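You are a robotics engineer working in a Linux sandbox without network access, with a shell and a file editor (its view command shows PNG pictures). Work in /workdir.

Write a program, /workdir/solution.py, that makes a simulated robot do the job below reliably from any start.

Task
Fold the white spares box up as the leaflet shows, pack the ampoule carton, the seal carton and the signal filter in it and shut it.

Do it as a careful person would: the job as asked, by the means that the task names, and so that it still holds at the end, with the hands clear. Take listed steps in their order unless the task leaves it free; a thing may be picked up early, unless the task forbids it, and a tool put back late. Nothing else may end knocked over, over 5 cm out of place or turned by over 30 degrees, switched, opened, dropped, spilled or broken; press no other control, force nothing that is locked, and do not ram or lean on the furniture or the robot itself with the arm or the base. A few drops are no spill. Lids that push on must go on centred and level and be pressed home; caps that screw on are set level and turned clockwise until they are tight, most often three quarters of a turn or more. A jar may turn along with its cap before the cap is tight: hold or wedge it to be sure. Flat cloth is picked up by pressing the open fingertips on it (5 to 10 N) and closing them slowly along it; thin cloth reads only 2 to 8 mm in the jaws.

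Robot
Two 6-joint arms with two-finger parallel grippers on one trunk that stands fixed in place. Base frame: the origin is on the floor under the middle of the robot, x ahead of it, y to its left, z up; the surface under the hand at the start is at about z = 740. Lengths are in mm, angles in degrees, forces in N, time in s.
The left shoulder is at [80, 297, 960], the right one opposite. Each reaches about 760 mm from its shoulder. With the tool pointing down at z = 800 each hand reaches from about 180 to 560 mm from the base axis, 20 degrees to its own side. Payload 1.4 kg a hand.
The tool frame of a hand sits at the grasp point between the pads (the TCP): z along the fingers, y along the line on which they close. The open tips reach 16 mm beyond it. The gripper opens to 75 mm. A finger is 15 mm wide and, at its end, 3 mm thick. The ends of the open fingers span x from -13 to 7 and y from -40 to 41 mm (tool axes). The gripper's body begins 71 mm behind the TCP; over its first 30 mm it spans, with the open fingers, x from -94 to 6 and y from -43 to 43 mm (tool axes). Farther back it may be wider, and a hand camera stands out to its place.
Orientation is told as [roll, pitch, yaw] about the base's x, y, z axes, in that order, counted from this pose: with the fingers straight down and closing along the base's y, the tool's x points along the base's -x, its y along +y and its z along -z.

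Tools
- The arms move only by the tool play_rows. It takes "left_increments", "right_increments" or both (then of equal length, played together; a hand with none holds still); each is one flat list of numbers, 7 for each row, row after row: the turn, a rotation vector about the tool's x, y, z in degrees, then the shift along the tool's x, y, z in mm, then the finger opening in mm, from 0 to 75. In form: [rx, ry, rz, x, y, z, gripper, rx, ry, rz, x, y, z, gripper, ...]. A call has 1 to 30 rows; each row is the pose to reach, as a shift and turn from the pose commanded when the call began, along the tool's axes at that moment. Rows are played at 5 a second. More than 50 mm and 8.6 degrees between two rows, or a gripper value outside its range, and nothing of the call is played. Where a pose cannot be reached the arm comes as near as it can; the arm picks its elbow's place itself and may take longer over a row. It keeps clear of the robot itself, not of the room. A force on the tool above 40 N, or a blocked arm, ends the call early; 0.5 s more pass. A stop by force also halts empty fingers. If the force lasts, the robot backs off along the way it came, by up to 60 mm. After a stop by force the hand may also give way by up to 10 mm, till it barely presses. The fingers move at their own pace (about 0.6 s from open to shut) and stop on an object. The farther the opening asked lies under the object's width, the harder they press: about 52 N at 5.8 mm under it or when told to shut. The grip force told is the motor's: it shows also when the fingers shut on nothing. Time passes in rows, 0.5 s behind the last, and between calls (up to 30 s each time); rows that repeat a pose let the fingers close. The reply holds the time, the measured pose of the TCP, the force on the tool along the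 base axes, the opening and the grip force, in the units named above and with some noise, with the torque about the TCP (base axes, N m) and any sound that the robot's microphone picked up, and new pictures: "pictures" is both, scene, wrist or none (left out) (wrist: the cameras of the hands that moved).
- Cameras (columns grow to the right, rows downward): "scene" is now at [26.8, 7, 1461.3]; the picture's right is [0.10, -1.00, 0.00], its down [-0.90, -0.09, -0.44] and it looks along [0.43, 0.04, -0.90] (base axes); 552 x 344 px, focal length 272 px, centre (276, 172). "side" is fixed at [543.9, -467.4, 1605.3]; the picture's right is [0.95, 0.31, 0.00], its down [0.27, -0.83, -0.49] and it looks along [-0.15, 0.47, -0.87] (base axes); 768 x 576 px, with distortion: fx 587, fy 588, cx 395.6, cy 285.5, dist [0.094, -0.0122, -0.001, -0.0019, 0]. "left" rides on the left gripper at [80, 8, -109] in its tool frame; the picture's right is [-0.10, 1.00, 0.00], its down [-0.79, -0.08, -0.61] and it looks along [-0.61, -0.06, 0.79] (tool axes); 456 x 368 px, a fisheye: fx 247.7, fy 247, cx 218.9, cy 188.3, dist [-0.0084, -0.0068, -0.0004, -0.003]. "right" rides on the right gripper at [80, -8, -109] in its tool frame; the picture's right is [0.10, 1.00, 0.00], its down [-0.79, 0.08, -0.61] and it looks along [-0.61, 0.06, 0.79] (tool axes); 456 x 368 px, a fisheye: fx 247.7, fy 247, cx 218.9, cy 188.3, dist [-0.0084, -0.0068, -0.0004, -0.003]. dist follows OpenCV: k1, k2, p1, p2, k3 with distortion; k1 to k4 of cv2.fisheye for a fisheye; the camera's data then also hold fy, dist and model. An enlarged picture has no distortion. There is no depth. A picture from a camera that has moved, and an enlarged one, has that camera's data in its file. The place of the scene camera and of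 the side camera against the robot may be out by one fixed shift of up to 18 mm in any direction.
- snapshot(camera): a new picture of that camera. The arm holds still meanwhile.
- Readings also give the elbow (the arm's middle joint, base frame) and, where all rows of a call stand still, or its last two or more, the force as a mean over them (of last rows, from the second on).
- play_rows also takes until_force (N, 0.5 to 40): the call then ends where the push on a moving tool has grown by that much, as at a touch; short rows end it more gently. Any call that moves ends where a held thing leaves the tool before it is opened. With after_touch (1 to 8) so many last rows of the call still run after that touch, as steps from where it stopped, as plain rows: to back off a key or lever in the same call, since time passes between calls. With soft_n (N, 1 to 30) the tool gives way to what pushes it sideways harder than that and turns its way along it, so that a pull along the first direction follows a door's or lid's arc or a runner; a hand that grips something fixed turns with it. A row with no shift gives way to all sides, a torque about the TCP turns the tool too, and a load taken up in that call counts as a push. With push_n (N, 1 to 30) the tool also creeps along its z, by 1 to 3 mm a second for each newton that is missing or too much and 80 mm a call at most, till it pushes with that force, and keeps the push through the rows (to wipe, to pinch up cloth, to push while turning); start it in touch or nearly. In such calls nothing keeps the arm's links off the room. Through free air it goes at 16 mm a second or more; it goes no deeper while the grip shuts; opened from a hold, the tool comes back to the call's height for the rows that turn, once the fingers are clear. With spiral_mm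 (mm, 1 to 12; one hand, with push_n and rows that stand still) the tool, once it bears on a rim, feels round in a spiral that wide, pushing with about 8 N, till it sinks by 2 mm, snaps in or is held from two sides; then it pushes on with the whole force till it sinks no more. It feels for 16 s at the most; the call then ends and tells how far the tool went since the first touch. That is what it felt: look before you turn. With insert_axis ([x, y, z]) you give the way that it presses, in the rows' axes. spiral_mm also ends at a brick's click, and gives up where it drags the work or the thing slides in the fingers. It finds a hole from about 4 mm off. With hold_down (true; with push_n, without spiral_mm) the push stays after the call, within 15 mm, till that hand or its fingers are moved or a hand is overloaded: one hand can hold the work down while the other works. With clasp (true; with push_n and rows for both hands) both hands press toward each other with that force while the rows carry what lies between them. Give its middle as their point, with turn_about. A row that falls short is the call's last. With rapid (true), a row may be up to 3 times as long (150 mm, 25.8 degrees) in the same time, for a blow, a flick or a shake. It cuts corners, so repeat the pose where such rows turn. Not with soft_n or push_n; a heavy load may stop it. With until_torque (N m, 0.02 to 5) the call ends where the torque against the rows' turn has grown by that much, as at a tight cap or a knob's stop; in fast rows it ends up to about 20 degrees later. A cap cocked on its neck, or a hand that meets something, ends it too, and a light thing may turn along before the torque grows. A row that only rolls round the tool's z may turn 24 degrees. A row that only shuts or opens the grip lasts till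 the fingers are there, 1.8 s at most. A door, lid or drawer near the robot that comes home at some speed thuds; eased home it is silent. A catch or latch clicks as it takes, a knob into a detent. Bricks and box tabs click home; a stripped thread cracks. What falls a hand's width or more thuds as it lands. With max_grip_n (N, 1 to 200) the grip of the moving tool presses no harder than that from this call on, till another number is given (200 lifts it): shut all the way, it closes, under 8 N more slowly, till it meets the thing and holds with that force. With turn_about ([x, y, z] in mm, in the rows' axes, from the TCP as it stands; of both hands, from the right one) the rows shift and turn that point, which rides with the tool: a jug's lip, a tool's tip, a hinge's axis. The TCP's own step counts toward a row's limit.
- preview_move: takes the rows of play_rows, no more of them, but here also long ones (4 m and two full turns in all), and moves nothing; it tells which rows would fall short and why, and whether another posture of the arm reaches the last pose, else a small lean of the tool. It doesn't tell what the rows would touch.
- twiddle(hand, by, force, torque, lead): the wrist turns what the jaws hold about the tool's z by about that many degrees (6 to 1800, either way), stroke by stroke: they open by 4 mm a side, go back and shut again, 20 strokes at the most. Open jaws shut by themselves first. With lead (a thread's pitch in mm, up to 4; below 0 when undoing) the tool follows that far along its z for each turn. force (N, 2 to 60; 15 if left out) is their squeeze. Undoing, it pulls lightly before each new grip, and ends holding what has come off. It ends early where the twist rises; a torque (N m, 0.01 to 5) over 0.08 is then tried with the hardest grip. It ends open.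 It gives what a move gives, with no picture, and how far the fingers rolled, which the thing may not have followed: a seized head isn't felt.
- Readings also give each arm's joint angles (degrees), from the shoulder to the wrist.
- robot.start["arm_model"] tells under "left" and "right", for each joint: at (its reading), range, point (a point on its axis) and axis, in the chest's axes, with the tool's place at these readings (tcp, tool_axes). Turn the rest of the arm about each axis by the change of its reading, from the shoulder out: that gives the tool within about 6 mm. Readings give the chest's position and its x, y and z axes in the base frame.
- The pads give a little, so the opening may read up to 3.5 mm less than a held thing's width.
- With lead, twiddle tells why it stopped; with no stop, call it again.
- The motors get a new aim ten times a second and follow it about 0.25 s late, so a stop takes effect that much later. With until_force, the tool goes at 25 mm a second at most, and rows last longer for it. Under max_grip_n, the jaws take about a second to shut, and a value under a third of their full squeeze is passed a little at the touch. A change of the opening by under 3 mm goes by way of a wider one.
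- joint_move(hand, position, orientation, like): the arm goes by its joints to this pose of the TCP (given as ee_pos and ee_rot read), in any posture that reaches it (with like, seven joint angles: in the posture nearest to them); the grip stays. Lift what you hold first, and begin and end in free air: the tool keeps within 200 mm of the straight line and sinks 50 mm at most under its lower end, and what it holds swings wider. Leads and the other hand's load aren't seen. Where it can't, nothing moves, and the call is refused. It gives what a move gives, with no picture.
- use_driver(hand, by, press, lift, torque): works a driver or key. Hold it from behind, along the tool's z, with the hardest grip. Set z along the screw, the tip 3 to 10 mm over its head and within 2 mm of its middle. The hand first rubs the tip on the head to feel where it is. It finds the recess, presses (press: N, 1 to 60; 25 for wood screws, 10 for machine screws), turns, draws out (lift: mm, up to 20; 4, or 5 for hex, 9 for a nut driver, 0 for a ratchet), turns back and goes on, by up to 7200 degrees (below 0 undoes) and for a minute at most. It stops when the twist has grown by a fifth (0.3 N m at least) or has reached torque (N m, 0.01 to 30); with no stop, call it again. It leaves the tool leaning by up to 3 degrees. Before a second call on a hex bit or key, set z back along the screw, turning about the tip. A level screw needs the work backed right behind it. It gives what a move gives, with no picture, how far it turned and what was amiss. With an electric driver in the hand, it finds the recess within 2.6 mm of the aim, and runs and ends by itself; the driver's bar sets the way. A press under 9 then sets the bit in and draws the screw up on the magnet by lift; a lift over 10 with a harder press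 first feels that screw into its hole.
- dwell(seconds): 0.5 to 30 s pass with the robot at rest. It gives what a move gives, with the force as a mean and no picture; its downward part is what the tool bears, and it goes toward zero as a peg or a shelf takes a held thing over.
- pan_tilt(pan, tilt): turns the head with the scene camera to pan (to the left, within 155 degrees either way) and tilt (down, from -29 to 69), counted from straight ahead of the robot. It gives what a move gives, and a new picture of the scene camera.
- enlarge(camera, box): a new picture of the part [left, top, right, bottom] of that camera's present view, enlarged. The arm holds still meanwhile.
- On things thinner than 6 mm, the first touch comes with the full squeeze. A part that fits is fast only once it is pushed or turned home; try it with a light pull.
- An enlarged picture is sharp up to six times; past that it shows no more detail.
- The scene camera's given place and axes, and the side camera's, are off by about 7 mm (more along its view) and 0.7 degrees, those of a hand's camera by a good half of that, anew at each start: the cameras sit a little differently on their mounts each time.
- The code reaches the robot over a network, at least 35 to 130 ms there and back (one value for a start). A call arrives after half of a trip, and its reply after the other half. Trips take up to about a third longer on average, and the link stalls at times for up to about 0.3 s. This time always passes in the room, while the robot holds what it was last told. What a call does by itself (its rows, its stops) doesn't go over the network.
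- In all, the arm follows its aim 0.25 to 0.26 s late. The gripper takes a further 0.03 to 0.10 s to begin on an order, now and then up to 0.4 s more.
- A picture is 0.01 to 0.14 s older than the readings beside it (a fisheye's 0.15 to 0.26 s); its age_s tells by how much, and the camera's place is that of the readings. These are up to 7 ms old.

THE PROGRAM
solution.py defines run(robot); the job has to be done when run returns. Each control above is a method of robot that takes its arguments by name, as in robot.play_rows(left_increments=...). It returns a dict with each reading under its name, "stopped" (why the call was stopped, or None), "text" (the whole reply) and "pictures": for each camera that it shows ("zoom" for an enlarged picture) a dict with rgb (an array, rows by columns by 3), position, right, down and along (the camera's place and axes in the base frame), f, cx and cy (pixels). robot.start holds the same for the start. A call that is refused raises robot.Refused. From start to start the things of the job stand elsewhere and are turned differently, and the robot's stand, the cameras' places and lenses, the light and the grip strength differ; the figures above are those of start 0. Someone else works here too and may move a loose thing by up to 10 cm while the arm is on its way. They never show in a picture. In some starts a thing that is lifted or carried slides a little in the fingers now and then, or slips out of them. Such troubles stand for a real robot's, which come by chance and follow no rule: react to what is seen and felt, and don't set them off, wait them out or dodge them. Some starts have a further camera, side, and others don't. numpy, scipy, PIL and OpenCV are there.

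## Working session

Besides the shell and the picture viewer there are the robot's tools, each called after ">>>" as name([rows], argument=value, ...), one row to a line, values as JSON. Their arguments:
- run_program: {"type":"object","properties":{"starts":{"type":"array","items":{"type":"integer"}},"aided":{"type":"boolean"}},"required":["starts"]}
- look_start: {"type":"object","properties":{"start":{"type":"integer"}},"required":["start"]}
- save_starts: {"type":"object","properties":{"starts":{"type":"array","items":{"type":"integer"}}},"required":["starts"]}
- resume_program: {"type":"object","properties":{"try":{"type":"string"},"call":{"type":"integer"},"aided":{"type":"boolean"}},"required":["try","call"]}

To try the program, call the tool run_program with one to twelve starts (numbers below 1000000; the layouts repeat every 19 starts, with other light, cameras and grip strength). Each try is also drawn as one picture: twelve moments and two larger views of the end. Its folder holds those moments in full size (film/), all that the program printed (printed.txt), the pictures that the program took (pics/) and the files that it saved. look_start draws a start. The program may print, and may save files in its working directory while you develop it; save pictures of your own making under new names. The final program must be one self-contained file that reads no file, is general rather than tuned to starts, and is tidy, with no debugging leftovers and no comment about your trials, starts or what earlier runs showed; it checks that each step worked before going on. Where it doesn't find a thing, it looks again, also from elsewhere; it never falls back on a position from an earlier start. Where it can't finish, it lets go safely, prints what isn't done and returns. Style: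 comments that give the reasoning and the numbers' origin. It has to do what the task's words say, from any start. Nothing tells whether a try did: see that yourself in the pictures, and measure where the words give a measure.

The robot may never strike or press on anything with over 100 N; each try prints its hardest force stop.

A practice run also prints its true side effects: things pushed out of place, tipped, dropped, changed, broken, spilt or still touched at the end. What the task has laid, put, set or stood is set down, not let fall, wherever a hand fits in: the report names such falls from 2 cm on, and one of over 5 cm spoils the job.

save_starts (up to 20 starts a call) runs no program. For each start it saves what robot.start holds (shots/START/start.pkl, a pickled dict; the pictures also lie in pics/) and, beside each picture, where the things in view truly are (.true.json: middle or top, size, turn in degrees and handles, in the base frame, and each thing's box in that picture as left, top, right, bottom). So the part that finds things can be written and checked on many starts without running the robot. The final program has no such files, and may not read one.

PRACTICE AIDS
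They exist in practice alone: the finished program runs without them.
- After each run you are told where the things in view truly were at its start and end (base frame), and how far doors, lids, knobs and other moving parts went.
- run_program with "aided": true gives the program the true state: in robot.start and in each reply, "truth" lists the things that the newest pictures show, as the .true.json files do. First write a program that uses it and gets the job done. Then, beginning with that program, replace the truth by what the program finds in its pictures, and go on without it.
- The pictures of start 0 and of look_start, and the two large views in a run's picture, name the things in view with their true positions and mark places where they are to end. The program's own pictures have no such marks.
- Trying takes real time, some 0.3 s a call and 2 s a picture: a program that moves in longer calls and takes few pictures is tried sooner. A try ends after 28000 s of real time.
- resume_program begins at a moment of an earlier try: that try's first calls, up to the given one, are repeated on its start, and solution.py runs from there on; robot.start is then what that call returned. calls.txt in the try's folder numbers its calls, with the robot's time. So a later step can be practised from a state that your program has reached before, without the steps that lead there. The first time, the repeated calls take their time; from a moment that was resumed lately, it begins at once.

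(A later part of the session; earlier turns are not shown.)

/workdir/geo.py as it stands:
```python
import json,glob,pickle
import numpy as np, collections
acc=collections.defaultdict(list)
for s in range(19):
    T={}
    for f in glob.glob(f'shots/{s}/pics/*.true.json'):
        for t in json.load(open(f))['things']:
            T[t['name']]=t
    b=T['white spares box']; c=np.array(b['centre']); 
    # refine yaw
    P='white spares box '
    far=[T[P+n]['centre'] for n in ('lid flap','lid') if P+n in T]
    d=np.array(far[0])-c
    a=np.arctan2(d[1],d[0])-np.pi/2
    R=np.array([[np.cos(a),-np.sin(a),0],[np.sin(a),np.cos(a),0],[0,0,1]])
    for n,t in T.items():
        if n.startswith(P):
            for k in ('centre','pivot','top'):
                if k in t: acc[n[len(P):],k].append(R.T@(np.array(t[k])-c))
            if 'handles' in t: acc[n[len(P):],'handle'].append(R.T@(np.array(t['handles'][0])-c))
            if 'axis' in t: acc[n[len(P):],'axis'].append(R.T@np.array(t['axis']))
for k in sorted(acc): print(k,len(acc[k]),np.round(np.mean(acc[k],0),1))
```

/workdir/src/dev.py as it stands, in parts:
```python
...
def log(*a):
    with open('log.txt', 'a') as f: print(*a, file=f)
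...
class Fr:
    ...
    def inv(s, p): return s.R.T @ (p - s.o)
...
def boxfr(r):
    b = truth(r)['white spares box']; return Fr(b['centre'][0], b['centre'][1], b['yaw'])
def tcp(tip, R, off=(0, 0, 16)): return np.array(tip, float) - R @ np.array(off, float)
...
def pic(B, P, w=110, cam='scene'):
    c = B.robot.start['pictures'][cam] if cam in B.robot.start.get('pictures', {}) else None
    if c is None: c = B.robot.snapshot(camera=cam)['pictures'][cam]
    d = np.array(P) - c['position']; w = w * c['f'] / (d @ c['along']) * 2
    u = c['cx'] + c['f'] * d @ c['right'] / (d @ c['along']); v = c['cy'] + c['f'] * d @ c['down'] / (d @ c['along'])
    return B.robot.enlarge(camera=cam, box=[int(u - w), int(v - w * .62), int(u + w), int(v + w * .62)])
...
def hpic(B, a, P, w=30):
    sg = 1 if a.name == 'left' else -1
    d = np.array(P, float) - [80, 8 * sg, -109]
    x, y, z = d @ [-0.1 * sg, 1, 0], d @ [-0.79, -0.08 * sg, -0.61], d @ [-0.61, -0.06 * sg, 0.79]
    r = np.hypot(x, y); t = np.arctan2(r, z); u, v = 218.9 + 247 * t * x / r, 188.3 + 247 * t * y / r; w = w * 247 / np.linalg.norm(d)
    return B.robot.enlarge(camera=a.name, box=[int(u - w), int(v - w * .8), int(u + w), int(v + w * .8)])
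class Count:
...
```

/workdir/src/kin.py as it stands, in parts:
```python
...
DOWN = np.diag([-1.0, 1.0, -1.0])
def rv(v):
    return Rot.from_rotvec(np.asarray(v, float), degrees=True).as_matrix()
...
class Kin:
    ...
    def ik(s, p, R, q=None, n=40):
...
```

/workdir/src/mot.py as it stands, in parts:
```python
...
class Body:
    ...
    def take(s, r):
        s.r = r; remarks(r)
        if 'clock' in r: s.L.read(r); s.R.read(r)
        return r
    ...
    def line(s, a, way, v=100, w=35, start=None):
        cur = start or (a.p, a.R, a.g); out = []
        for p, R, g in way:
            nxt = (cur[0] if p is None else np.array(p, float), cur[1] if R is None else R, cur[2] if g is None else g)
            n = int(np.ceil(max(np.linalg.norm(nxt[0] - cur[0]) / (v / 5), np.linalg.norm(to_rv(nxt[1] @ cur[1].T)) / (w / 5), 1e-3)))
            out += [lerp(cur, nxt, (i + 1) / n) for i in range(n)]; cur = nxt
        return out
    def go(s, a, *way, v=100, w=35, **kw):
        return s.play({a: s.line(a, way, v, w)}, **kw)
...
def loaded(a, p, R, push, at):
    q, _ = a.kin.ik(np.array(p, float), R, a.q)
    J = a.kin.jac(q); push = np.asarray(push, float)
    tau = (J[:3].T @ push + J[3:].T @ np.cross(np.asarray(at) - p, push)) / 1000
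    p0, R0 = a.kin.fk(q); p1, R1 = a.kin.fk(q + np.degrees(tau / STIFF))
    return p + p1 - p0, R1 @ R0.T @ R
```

View /workdir/pics/a.png

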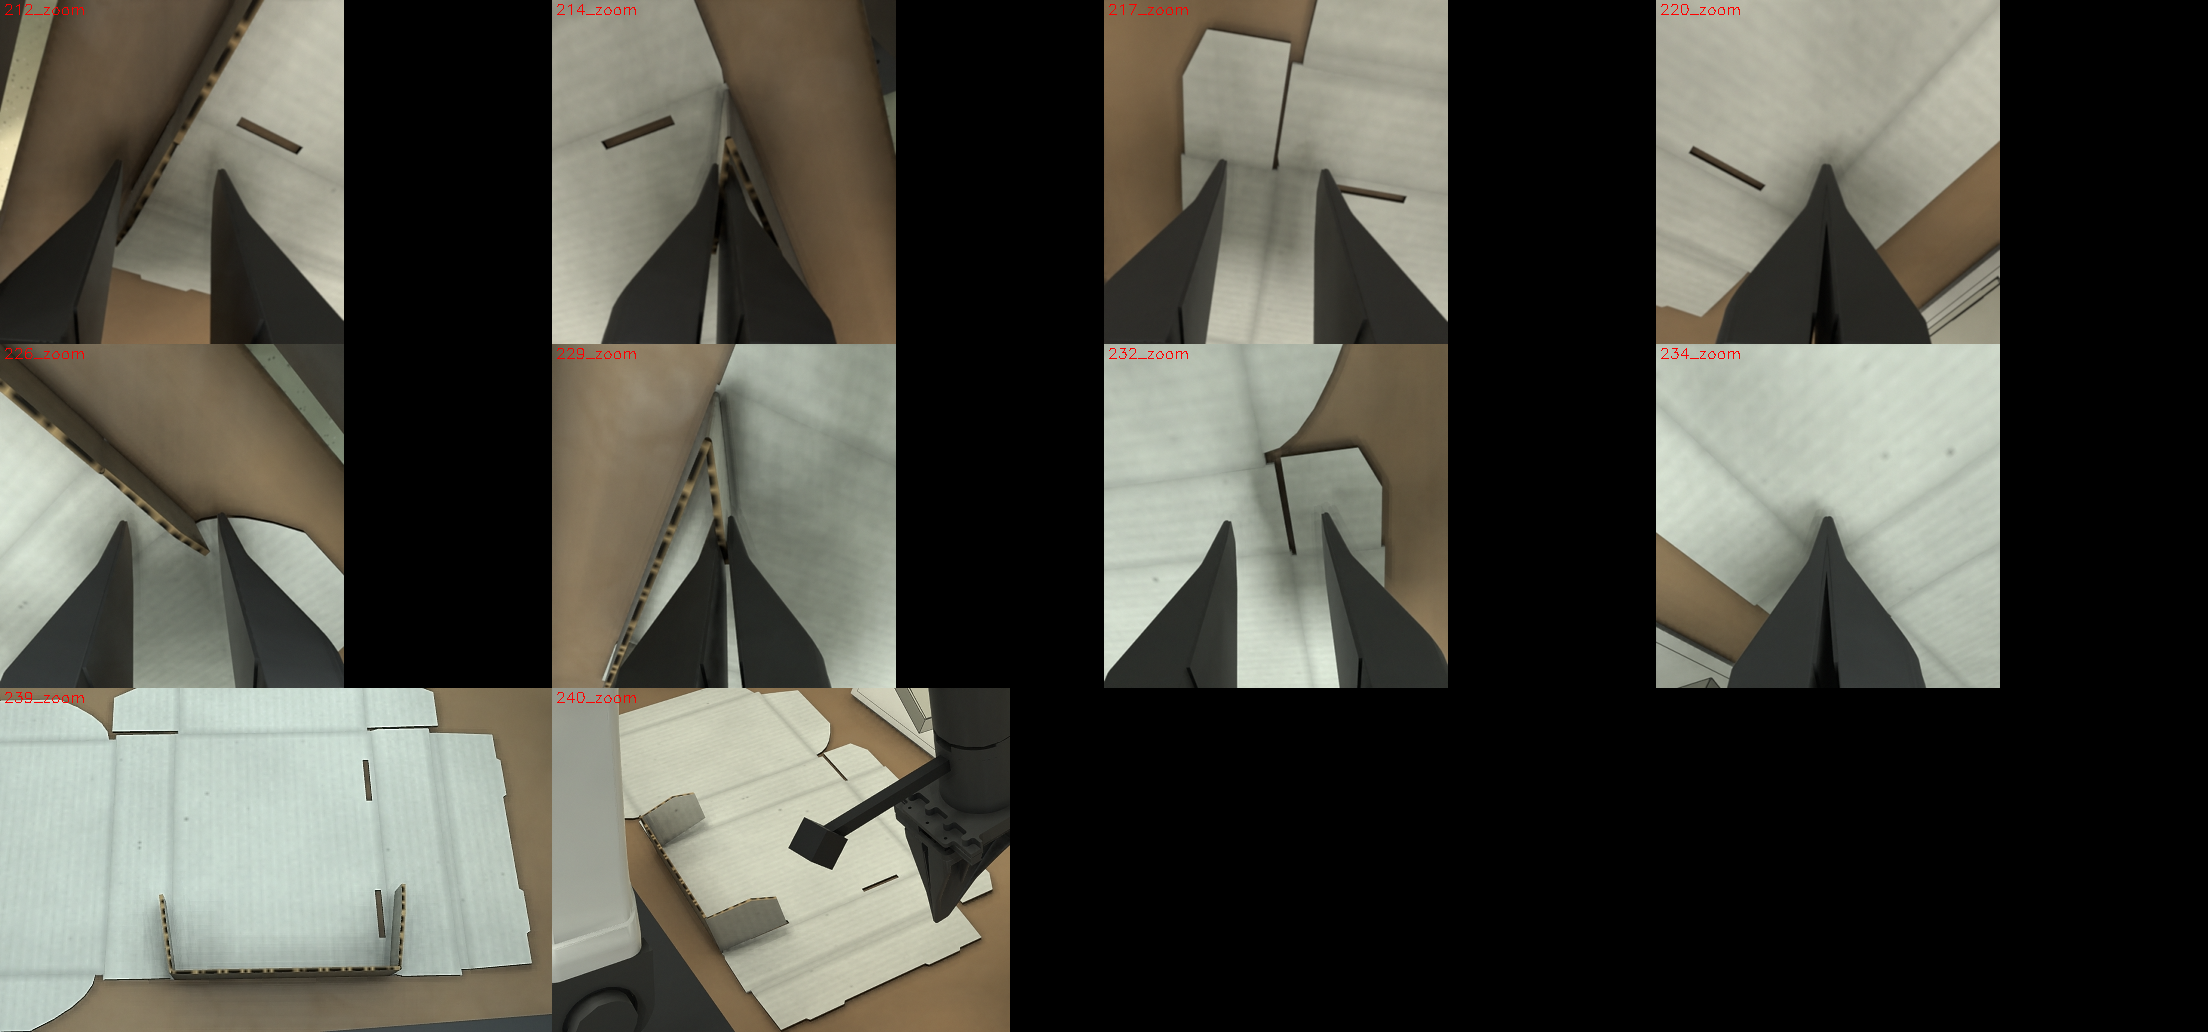

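```bash
cd /workdir; cp exp.py exp_ear.py; cat > exp.py <<'E'
import pickle
UP=np.array([0,0,1.])
def run(robot):
    B=Body(Count(robot),robot.start); L,R=B.L,B.R; out=[]; rng=np.random.default_rng(1)
    F=boxfr(B.r)
    def keep(tag,r,cam,a=None):
        out.append(dict(tag=tag,cam=cam,pic=r['pictures'][cam if cam in r['pictures'] else 'zoom'],**({} if a is None else dict(arm=a.name,q=a.q,mp=a.mp,mR=a.mR,F=a.F,T=a.T,gap=a.gap,p=a.p,R=a.R))))
    def jump(a,p,Rt):
        q,e=a.kin.ik(np.array(p,float),Rt,a.kin.q0)
        if e>1: return False
        try: B.jump(a,p,Rt,like=[float(x) for x in np.insert(q,2,0)])
        except robot.Refused as x: log('ref',str(x)[:100]); return False
        return True
    park={L:[250,520,930],R:[250,-520,930]}
    for a in (L,R): jump(a,park[a],DOWN)
    keep('scene',B.take(robot.snapshot(camera='scene')),'scene')
    keep('tile',pic(B,F(0,70,0),150),'zoom')
    for u in (-75,75):
        for v in (-100,70,240): keep('tile',pic(B,F(u,v,0),62),'zoom')
    for a,sg in ((L,1),(R,-1)):
        n=0
        while n<22:
            yaw=rng.uniform(-140,80)*sg; Rt=rv([rng.uniform(-28,28),rng.uniform(-20,20),0])@rv([0,0,yaw])@DOWN
            if n<1: Rt=DOWN
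            p=np.array([rng.uniform(290,400),sg*rng.uniform(-120,300),rng.uniform(790,900) if n else 800])
            c=p+Rt@[80,0,-109]; d=Rt@[-.61,0,.79]; hit=F.inv(c+d*(740-c[2])/d[2])
            if d[2]>-.5 or abs(hit[0])>(130 if n else 80) or not -150<hit[1]<290 or c[0]>440: continue
            if not jump(a,p,Rt): continue
            B.go(a,(None,None,75),(None,None,75))
            keep('free',B.take(robot.snapshot(camera=a.name)),a.name,a)
            if n==0:
                for g in (75,40,15,0):
                    B.go(a,(None,None,g),(None,None,g),(None,None,g))
                    keep('tips',hpic(B,a,(0,0,5),55),'zoom',a)
            n+=1
        for yaw,lean in ((0,0),(0,25),(0,-25),(-90*sg,25),(-90*sg,-20)):
            P=F(0,0,3) if (F(0,0,0)[1]-F(0,200,0)[1])*sg>0 else F(0,200,3)
            Rt=rv([0,0,yaw])@rv([lean,0,0])@DOWN
            if not jump(a,tcp(P+UP*60,Rt),Rt): continue
            B.go(a,(tcp(P+UP*14,Rt),Rt,0),(None,None,0),(None,None,0))
            keep('low',B.take(robot.snapshot(camera=a.name)),a.name,a)
            for N in (8,26):
                B.go(a,(tcp(P,Rt),Rt,0),(*loaded(a,tcp(P,Rt),Rt,-UP*N,P),0),(None,None,0))
                keep('load',B.take(robot.snapshot(camera=a.name)),a.name,a)
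            B.go(a,(tcp(P,Rt),Rt,0),(tcp(P+UP*70,Rt),Rt,0))
        jump(a,park[a],DOWN)
    pickle.dump(dict(out=out,start={k:v for k,v in robot.start.items() if k!='pictures'}),open('cal.pkl','wb'))
E
./mk
```

```text
(no output)
```

>>> run_program(starts=[16,6,12], aided=true)

```text
start 16: the program ran to its end; ended at 204 s after 232 calls; force stops 0; side effects: none; picture: runs/030_start16/film.png
truly, at the start (base frame, mm): white spares box middle [379.0, -60.0, 741.0], turned -2.0 degrees; ampoule carton middle [331.0, -437.0, 750.0], turned -107.0 degrees; white spares box inside top [379.0, -58.0, 743.0], turned -2.0 degrees; seal carton middle [614.0, -366.0, 750.0], turned -179.0 degrees; signal filter middle [469.0, 313.0, 750.0], turned 12.0 degrees; white spares box inner wall middle [374.0, -219.0, 741.0], turned to -0.0 degrees (shut 90.0, open 0.0); white spares box wall top middle [374.0, -193.0, 741.0], turned to -0.0 degrees (shut 90.0, open 0.0); white spares box lid flap middle [389.0, 243.0, 741.0], turned to 0.0 degrees (shut 90.0, open 0.0); white spares box left front ear middle [250.0, -163.0, 741.0], turned to -0.0 degrees (shut 90.0, open 0.0); white spares box front wall middle [375.0, -165.0, 741.0], turned to -0.0 degrees (shut 90.0, open 0.0); white spares box left side middle [253.0, -55.0, 741.0], turned to 0.0 degrees (shut 90.0, open 0.0); white spares box right front ear middle [501.0, -171.0, 741.0], turned to -0.0 degrees (shut 90.0, open 0.0); white spares box lid middle [386.0, 147.0, 741.0], turned to 0.0 degrees (shut 90.0, open 0.0); white spares box left lid wing middle [271.0, 154.0, 741.0], turned to 0.0 degrees (shut 90.0, open 0.0); white spares box right side middle [505.0, -64.0, 741.0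], turned to 0.0 degrees (shut 90.0, open 0.0); white spares box right lid wing middle [502.0, 146.0, 741.0], turned to 0.0 degrees (shut 90.0, open 0.0)
truly, at the end (base frame, mm): white spares box middle [379.0, -59.0, 742.0], turned -2.0 degrees; ampoule carton middle [331.0, -437.0, 750.0], turned -107.0 degrees; white spares box inside top [379.0, -57.0, 743.0], turned -2.0 degrees; seal carton middle [614.0, -366.0, 750.0], turned -179.0 degrees; signal filter middle [469.0, 313.0, 750.0], turned 12.0 degrees; white spares box lid flap middle [390.0, 243.0, 742.0], turned to 0.1 degrees (shut 90.0, open 0.0); white spares box inner wall middle [373.0, -219.0, 742.0], turned to -0.0 degrees (shut 90.0, open 0.0); white spares box left lid wing middle [271.0, 154.0, 742.0], turned to 0.1 degrees (shut 90.0, open 0.0); white spares box wall top middle [374.0, -192.0, 742.0], turned to -0.0 degrees (shut 90.0, open 0.0); white spares box left front ear middle [250.0, -162.0, 742.0], turned to 0.0 degrees (shut 90.0, open 0.0); white spares box lid middle [386.0, 147.0, 741.0], turned to 0.0 degrees (shut 90.0, open 0.0); white spares box front wall middle [375.0, -165.0, 742.0], turned to 0.0 degrees (shut 90.0, open 0.0)
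truly, parts that move: white spares box inner wall turns from 90 (shut) to 0 (open) degrees: -0 at the start, -0 to -0 on the way, -0 at the end; white spares box wall top turns from 90 (shut) to 0 (open) degrees: -0 at the start, -0 to -0 on the way, -0 at the end; white spares box lid flap turns from 90 (shut) to 0 (open) degrees: 0 at the start, 0 to 0.1 on the way, 0.1 at the end; white spares box left front ear turns from 90 (shut) to 0 (open) degrees: -0 at the start, -0 to -0 on the way, 0 at the end; white spares box front wall turns from 90 (shut) to 0 (open) degrees: -0 at the start, -0 to -0 on the way, 0 at the end; white spares box left side turns from 90 (shut) to 0 (open) degrees: 0 at the start, 0 to 0 on the way, 0 at the end; white spares box right front ear turns from 90 (shut) to 0 (open) degrees: -0 at the start, -0 to -0 on the way, 0 at the end; white spares box lid turns from 90 (shut) to 0 (open) degrees: 0 at the start, -0.3 to 0 on the way, 0 at the end

start 6: the program ran to its end; ended at 194 s after 224 calls; force stops 0; side effects: none; picture: runs/030_start6/film.png
truly, at the start (base frame, mm): white spares box middle [373.0, -38.0, 741.0], turned -3.0 degrees; ampoule carton middle [610.0, -187.0, 750.0], turned -157.0 degrees; white spares box inside top [373.0, -37.0, 743.0], turned -3.0 degrees; seal carton middle [504.0, -355.0, 750.0], turned 163.0 degrees; signal filter middle [425.0, 374.0, 750.0], turned 31.0 degrees; white spares box back wall middle [378.0, 67.0, 741.0], turned to -0.0 degrees (shut 90.0, open 0.0); white spares box left back ear middle [253.0, 73.0, 741.0], turned to 0.0 degrees (shut 90.0, open 0.0); white spares box lid middle [383.0, 168.0, 741.0], turned to 0.0 degrees (shut 90.0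, open 0.0); white spares box left lid wing middle [267.0, 176.0, 741.0], turned to 0.0 degrees (shut 90.0, open 0.0); white spares box left front ear middle [243.0, -140.0, 741.0], turned to -0.0 degrees (shut 90.0, open 0.0); white spares box left side middle [248.0, -33.0, 741.0], turned to 0.0 degrees (shut 90.0, open 0.0); white spares box wall top middle [367.0, -171.0, 741.0], turned to -0.0 degrees (shut 90.0, open 0.0); white spares box front wall middle [369.0, -144.0, 741.0], turned to -0.0 degrees (shut 90.0, open 0.0); white spares box inner wall middle [366.0, -198.0, 741.0], turned to -0.0 degrees (shut 90.0, open 0.0); white spares box lid flap middle [387.0, 264.0, 741.0], turned to 0.0 degrees (shut 90.0, open 0.0); white spares box right back ear middle [503.0, 61.0, 741.0], turned to 0.0 degrees (shut 90.0, open 0.0)
truly, at the end (base frame, mm): white spares box middle [374.0, -38.0, 741.0], turned -3.0 degrees; ampoule carton middle [610.0, -187.0, 750.0], turned -157.0 degrees; white spares box inside top [374.0, -36.0, 743.0], turned -3.0 degrees; seal carton middle [504.0, -355.0, 750.0], turned 163.0 degrees; signal filter middle [425.0, 374.0, 750.0], turned 31.0 degrees; white spares box lid flap middle [388.0, 264.0, 742.0], turned to 0.1 degrees (shut 90.0, open 0.0); white spares box inner wall middle [366.0, -198.0, 742.0], turned to 0.0 degrees (shut 90.0, open 0.0); white spares box left lid wing middle [268.0, 176.0, 742.0], turned to 0.1 degrees (shut 90.0, open 0.0); white spares box wall top middle [368.0, -171.0, 742.0], turned to 0.0 degrees (shut 90.0, open 0.0); white spares box lid middle [383.0, 168.0, 742.0], turned to -0.0 degrees (shut 90.0, open 0.0); white spares box left front ear middle [243.0, -140.0, 742.0], turned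 to 0.1 degrees (shut 90.0, open 0.0); white spares box front wall middle [369.0, -144.0, 742.0], turned to 0.1 degrees (shut 90.0, open 0.0)
truly, parts that move: white spares box back wall turns from 90 (shut) to 0 (open) degrees: -0 at the start, -0.1 to 0.1 on the way, 0 at the end; white spares box left back ear turns from 90 (shut) to 0 (open) degrees: 0 at the start, 0 to 0 on the way, 0 at the end; white spares box lid turns from 90 (shut) to 0 (open) degrees: 0 at the start, -0.1 to 0.1 on the way, -0 at the end; white spares box left lid wing turns from 90 (shut) to 0 (open) degrees: 0 at the start, 0 to 0.1 on the way, 0.1 at the end; white spares box left front ear turns from 90 (shut) to 0 (open) degrees: -0 at the start, -0 to 0.1 on the way, 0.1 at the end; white spares box left side turns from 90 (shut) to 0 (open) degrees: 0 at the start, 0 to 0 on the way, 0 at the end; white spares box wall top turns from 90 (shut) to 0 (open) degrees: -0 at the start, -0 to -0 on the way, 0 at the end; white spares box front wall turns from 90 (shut) to 0 (open) degrees: -0 at the start, -0 to 0.1 on the way, 0.1 at the end

start 12: the program ran to its end; ended at 191 s after 224 calls; force stops 0; side effects: none; picture: runs/030_start12/film.png
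truly, at the start (base frame, mm): white spares box middle [413.0, 0.0, 741.0], turned 9.0 degrees; ampoule carton middle [452.0, -441.0, 750.0], turned -61.0 degrees; white spares box inside top [413.0, 2.0, 743.0], turned 9.0 degrees; seal carton middle [614.0, -204.0, 750.0], turned -159.0 degrees; signal filter middle [301.0, 429.0, 750.0], turned -58.0 degrees; white spares box left back ear middle [273.0, 84.0, 741.0], turned to 0.0 degrees (shut 90.0, open 0.0); white spares box back wall middle [397.0, 105.0, 741.0], turned to -0.0 degrees (shut 90.0, open 0.0); white spares box left lid wing middle [266.0, 189.0, 741.0], turned to 0.0 degrees (shut 90.0, open 0.0); white spares box lid middle [381.0, 204.0, 741.0], turned to 0.0 degrees (shut 90.0, open 0.0); white spares box left side middle [289.0, -19.0, 741.0], turned to 0.0 degrees (shut 90.0, open 0.0); white spares box lid flap middle [365.0, 299.0, 741.0], turned to 0.0 degrees (shut 90.0, open 0.0); white spares box right back ear middle [521.0, 124.0, 741.0], turned to 0.0 degrees (shut 90.0, open 0.0); white spares box right lid wing middle [494.0, 226.0, 741.0], turned to 0.0 degrees (shut 90.0, open 0.0); white spares box left front ear middle [307.0, -126.0, 741.0], turned to -0.0 degrees (shut 90.0, open 0.0); white spares box right side middle [538.0, 20.0, 741.0], turned to 0.0 degrees (shut 90.0, open 0.0); white spares box front wall middle [430.0, -104.0, 741.0], turned to -0.0 degrees (shut 90.0, open 0.0)
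truly, at the end (base frame, mm): white spares box middle [412.0, 3.0, 741.0], turned 9.0 degrees; ampoule carton middle [452.0, -441.0, 750.0], turned -61.0 degrees; white spares box inside top [412.0, 4.0, 743.0], turned 9.0 degrees; seal carton middle [614.0, -204.0, 750.0], turned -159.0 degrees; signal filter middle [301.0, 429.0, 750.0], turned -58.0 degrees; white spares box lid flap middle [363.0, 301.0, 742.0], turned to 0.1 degrees (shut 90.0, open 0.0); white spares box left lid wing middle [264.0, 190.0, 742.0], turned to 0.1 degrees (shut 90.0, open 0.0); white spares box lid middle [379.0, 206.0, 741.0], turned to 0.0 degrees (shut 90.0, open 0.0); white spares box right lid wing middle [492.0, 228.0, 742.0], turned to 0.1 degrees (shut 90.0, open 0.0); white spares box left front ear middle [306.0, -124.0, 742.0], turned to 0.0 degrees (shut 90.0, open 0.0); white spares box inner wall middle [438.0, -155.0, 742.0], turned to 0.0 degrees (shut 90.0, open 0.0)
truly, parts that move: white spares box left back ear turns from 90 (shut) to 0 (open) degrees: 0 at the start, 0 to 0 on the way, 0 at the end; white spares box back wall turns from 90 (shut) to 0 (open) degrees: -0 at the start, -0 to -0 on the way, -0 at the end; white spares box left lid wing turns from 90 (shut) to 0 (open) degrees: 0 at the start, 0 to 0.1 on the way, 0.1 at the end; white spares box lid turns from 90 (shut) to 0 (open) degrees: 0 at the start, 0 to 0 on the way, 0 at the end; white spares box left side turns from 90 (shut) to 0 (open) degrees: 0 at the start, 0 to 0 on the way, 0 at the end; white spares box lid flap turns from 90 (shut) to 0 (open) degrees: 0 at the start, 0 to 0.1 on the way, 0.1 at the end; white spares box right back ear turns from 90 (shut) to 0 (open)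 degrees: 0 at the start, 0 to 0 on the way, 0 at the end; white spares box right lid wing turns from 90 (shut) to 0 (open) degrees: 0 at the start, 0 to 0.1 on the way, 0.1 at the end
```

```bash
cd /workdir; ls runs | tail -3; ls -la runs/03*/cal.pkl; ./lg | cut -c1-150 | sort | uniq -c | sort -rn | head
```

```text
030_start12
030_start16
030_start6
-rw-r--r-- 1 agent agent 43868829 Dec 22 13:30 runs/030_start12/cal.pkl
-rw-r--r-- 1 agent agent 45382221 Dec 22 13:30 runs/030_start16/cal.pkl
-rw-r--r-- 1 agent agent 43868816 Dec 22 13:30 runs/030_start6/cal.pkl
     69     > taken
```

```bash
cd /workdir; cat > t.py <<'E'
import pickle,cv2,numpy as np
D=pickle.load(open('runs/030_start16/cal.pkl','rb'))['out']
print([(i,d['tag'],d['pic']['rgb'].shape[:2]) for i,d in enumerate(D)][:16], len(D))
def sheet(ids,cols,h=300):
    ims=[cv2.resize(D[i]['pic']['rgb'][...,::-1],(int(h*1.3),h),interpolation=cv2.INTER_AREA) for i in ids]
    cv2.imwrite('pics/a.png',np.vstack([np.hstack(ims[i:i+cols]) for i in range(0,len(ims),cols)]))
sheet([0,1,8,9,10,12,13,14,15,16,17,36],4)
E
python3 t.py
```

```text
[(0, 'scene', (344, 552)), (1, 'tile', (344, 552)), (2, 'tile', (344, 552)), (3, 'tile', (344, 552)), (4, 'tile', (344, 552)), (5, 'tile', (344, 552)), (6, 'tile', (344, 552)), (7, 'tile', (344, 552)), (8, 'free', (368, 456)), (9, 'tips', (456, 456)), (10, 'tips', (456, 456)), (11, 'tips', (456, 456)), (12, 'tips', (456, 456)), (13, 'free', (368, 456)), (14, 'free', (368, 456)), (15, 'free', (368, 456))] 87
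```

View /workdir/pics/a.png

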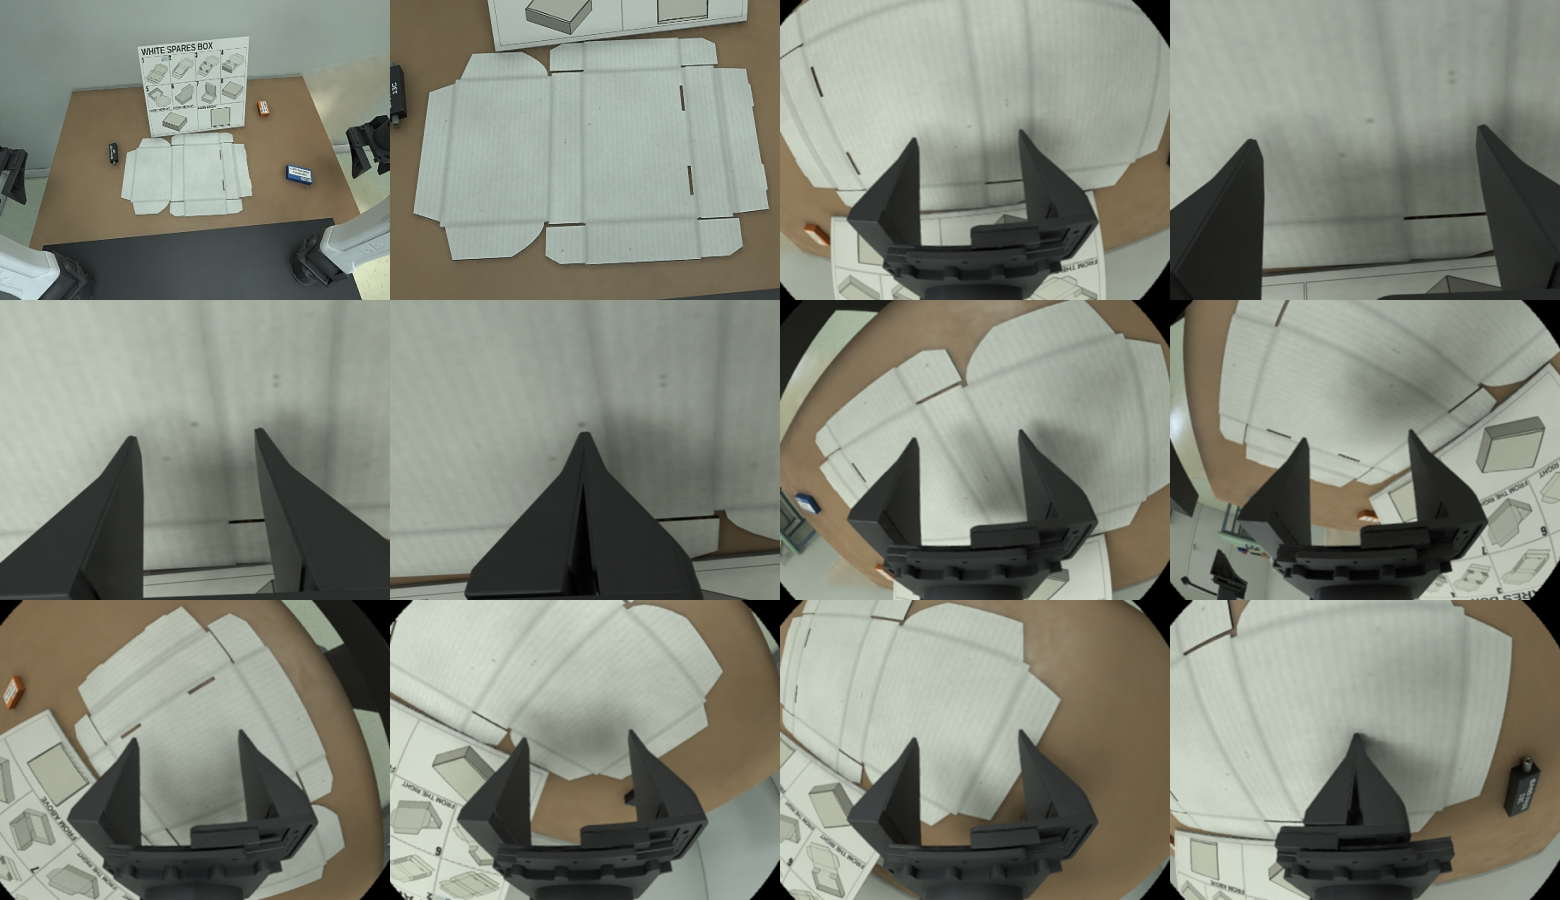

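```bash
cd /workdir; python3 geo.py | grep -E "centre|pivot" | grep -v left; cat > t.py <<'E'
import pickle,cv2,numpy as np
D=pickle.load(open('runs/030_start16/cal.pkl','rb'))['out']
S=4
def rect(C,c,a):
    im=C['rgb'][...,::-1]
    v,u=np.meshgrid(np.arange(-200*S,340*S)/S,np.arange(-170*S,10*S)/S)
    ca,sa=np.cos(a),np.sin(a)
    P=np.stack([c[0]+ca*u-sa*v,c[1]+sa*u+ca*v,u*0+743],-1)-C['position']
    z=P@C['along']
    return cv2.remap(im,(C['cx']+C['f']*(P@C['right'])/z-.5).astype('f4'),(C['cy']+C['f']*(P@C['down'])/z-.5).astype('f4'),cv2.INTER_CUBIC)
out=None
for d in D[1:8]:
    r=rect(d['pic'],(379,-60),np.radians(-2))
    if out is None: out=r
    else:
        m=cv2.erode((r.sum(2)>0).astype('u1'),np.ones((9,9)))>0
        out[m]=r[m]
for v in range(-200,340,20): cv2.line(out,((v+200)*S,0),((v+200)*S,12),(0,0,255)); cv2.putText(out,str(v),((v+200)*S,24),0,.4,(0,255,255))
for u in range(-160,10,20): cv2.line(out,(0,(u+170)*S),(12,(u+170)*S),(0,0,255)); cv2.putText(out,str(u),(14,(u+170)*S),0,.4,(0,255,255))
cv2.imwrite('pics/a.png',out)
E
python3 t.py
```

```text
('back wall', 'centre') 18 [  0.  105.8   0. ]
('back wall', 'pivot') 18 [ 0.1 81.7  0. ]
('front wall', 'centre') 17 [   0.2 -105.6    0. ]
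('front wall', 'pivot') 17 [  0.  -81.5   0. ]
('inner wall', 'centre') 16 [   0.2 -159.8    0. ]
('inner wall', 'pivot') 16 [   0.  -136.4    0. ]
('lid', 'centre') 19 [1.000e-01 2.064e+02 0.000e+00]
('lid', 'pivot') 19 [1.000e-01 1.296e+02 0.000e+00]
('lid flap', 'centre') 14 [  0.  302.5   0. ]
('lid flap', 'pivot') 14 [1.000e-01 2.827e+02 0.000e+00]
('right back ear', 'centre') 11 [125.6 105.4   0. ]
('right back ear', 'pivot') 11 [126.4  78.3   0. ]
('right front ear', 'centre') 11 [ 125.5 -107.4    0. ]
('right front ear', 'pivot') 11 [126.4 -78.    0. ]
('right lid wing', 'centre') 10 [115.7 209.6   0. ]
('right lid wing', 'pivot') 10 [ 97.2 206.5   0. ]
('right side', 'centre') 11 [125.8   0.2   0. ]
('right side', 'pivot') 11 [101.5   0.2   0. ]
('wall top', 'centre') 16 [   0.2 -133.1    0. ]
('wall top', 'pivot') 16 [   0.2 -129.5    0. ]
```

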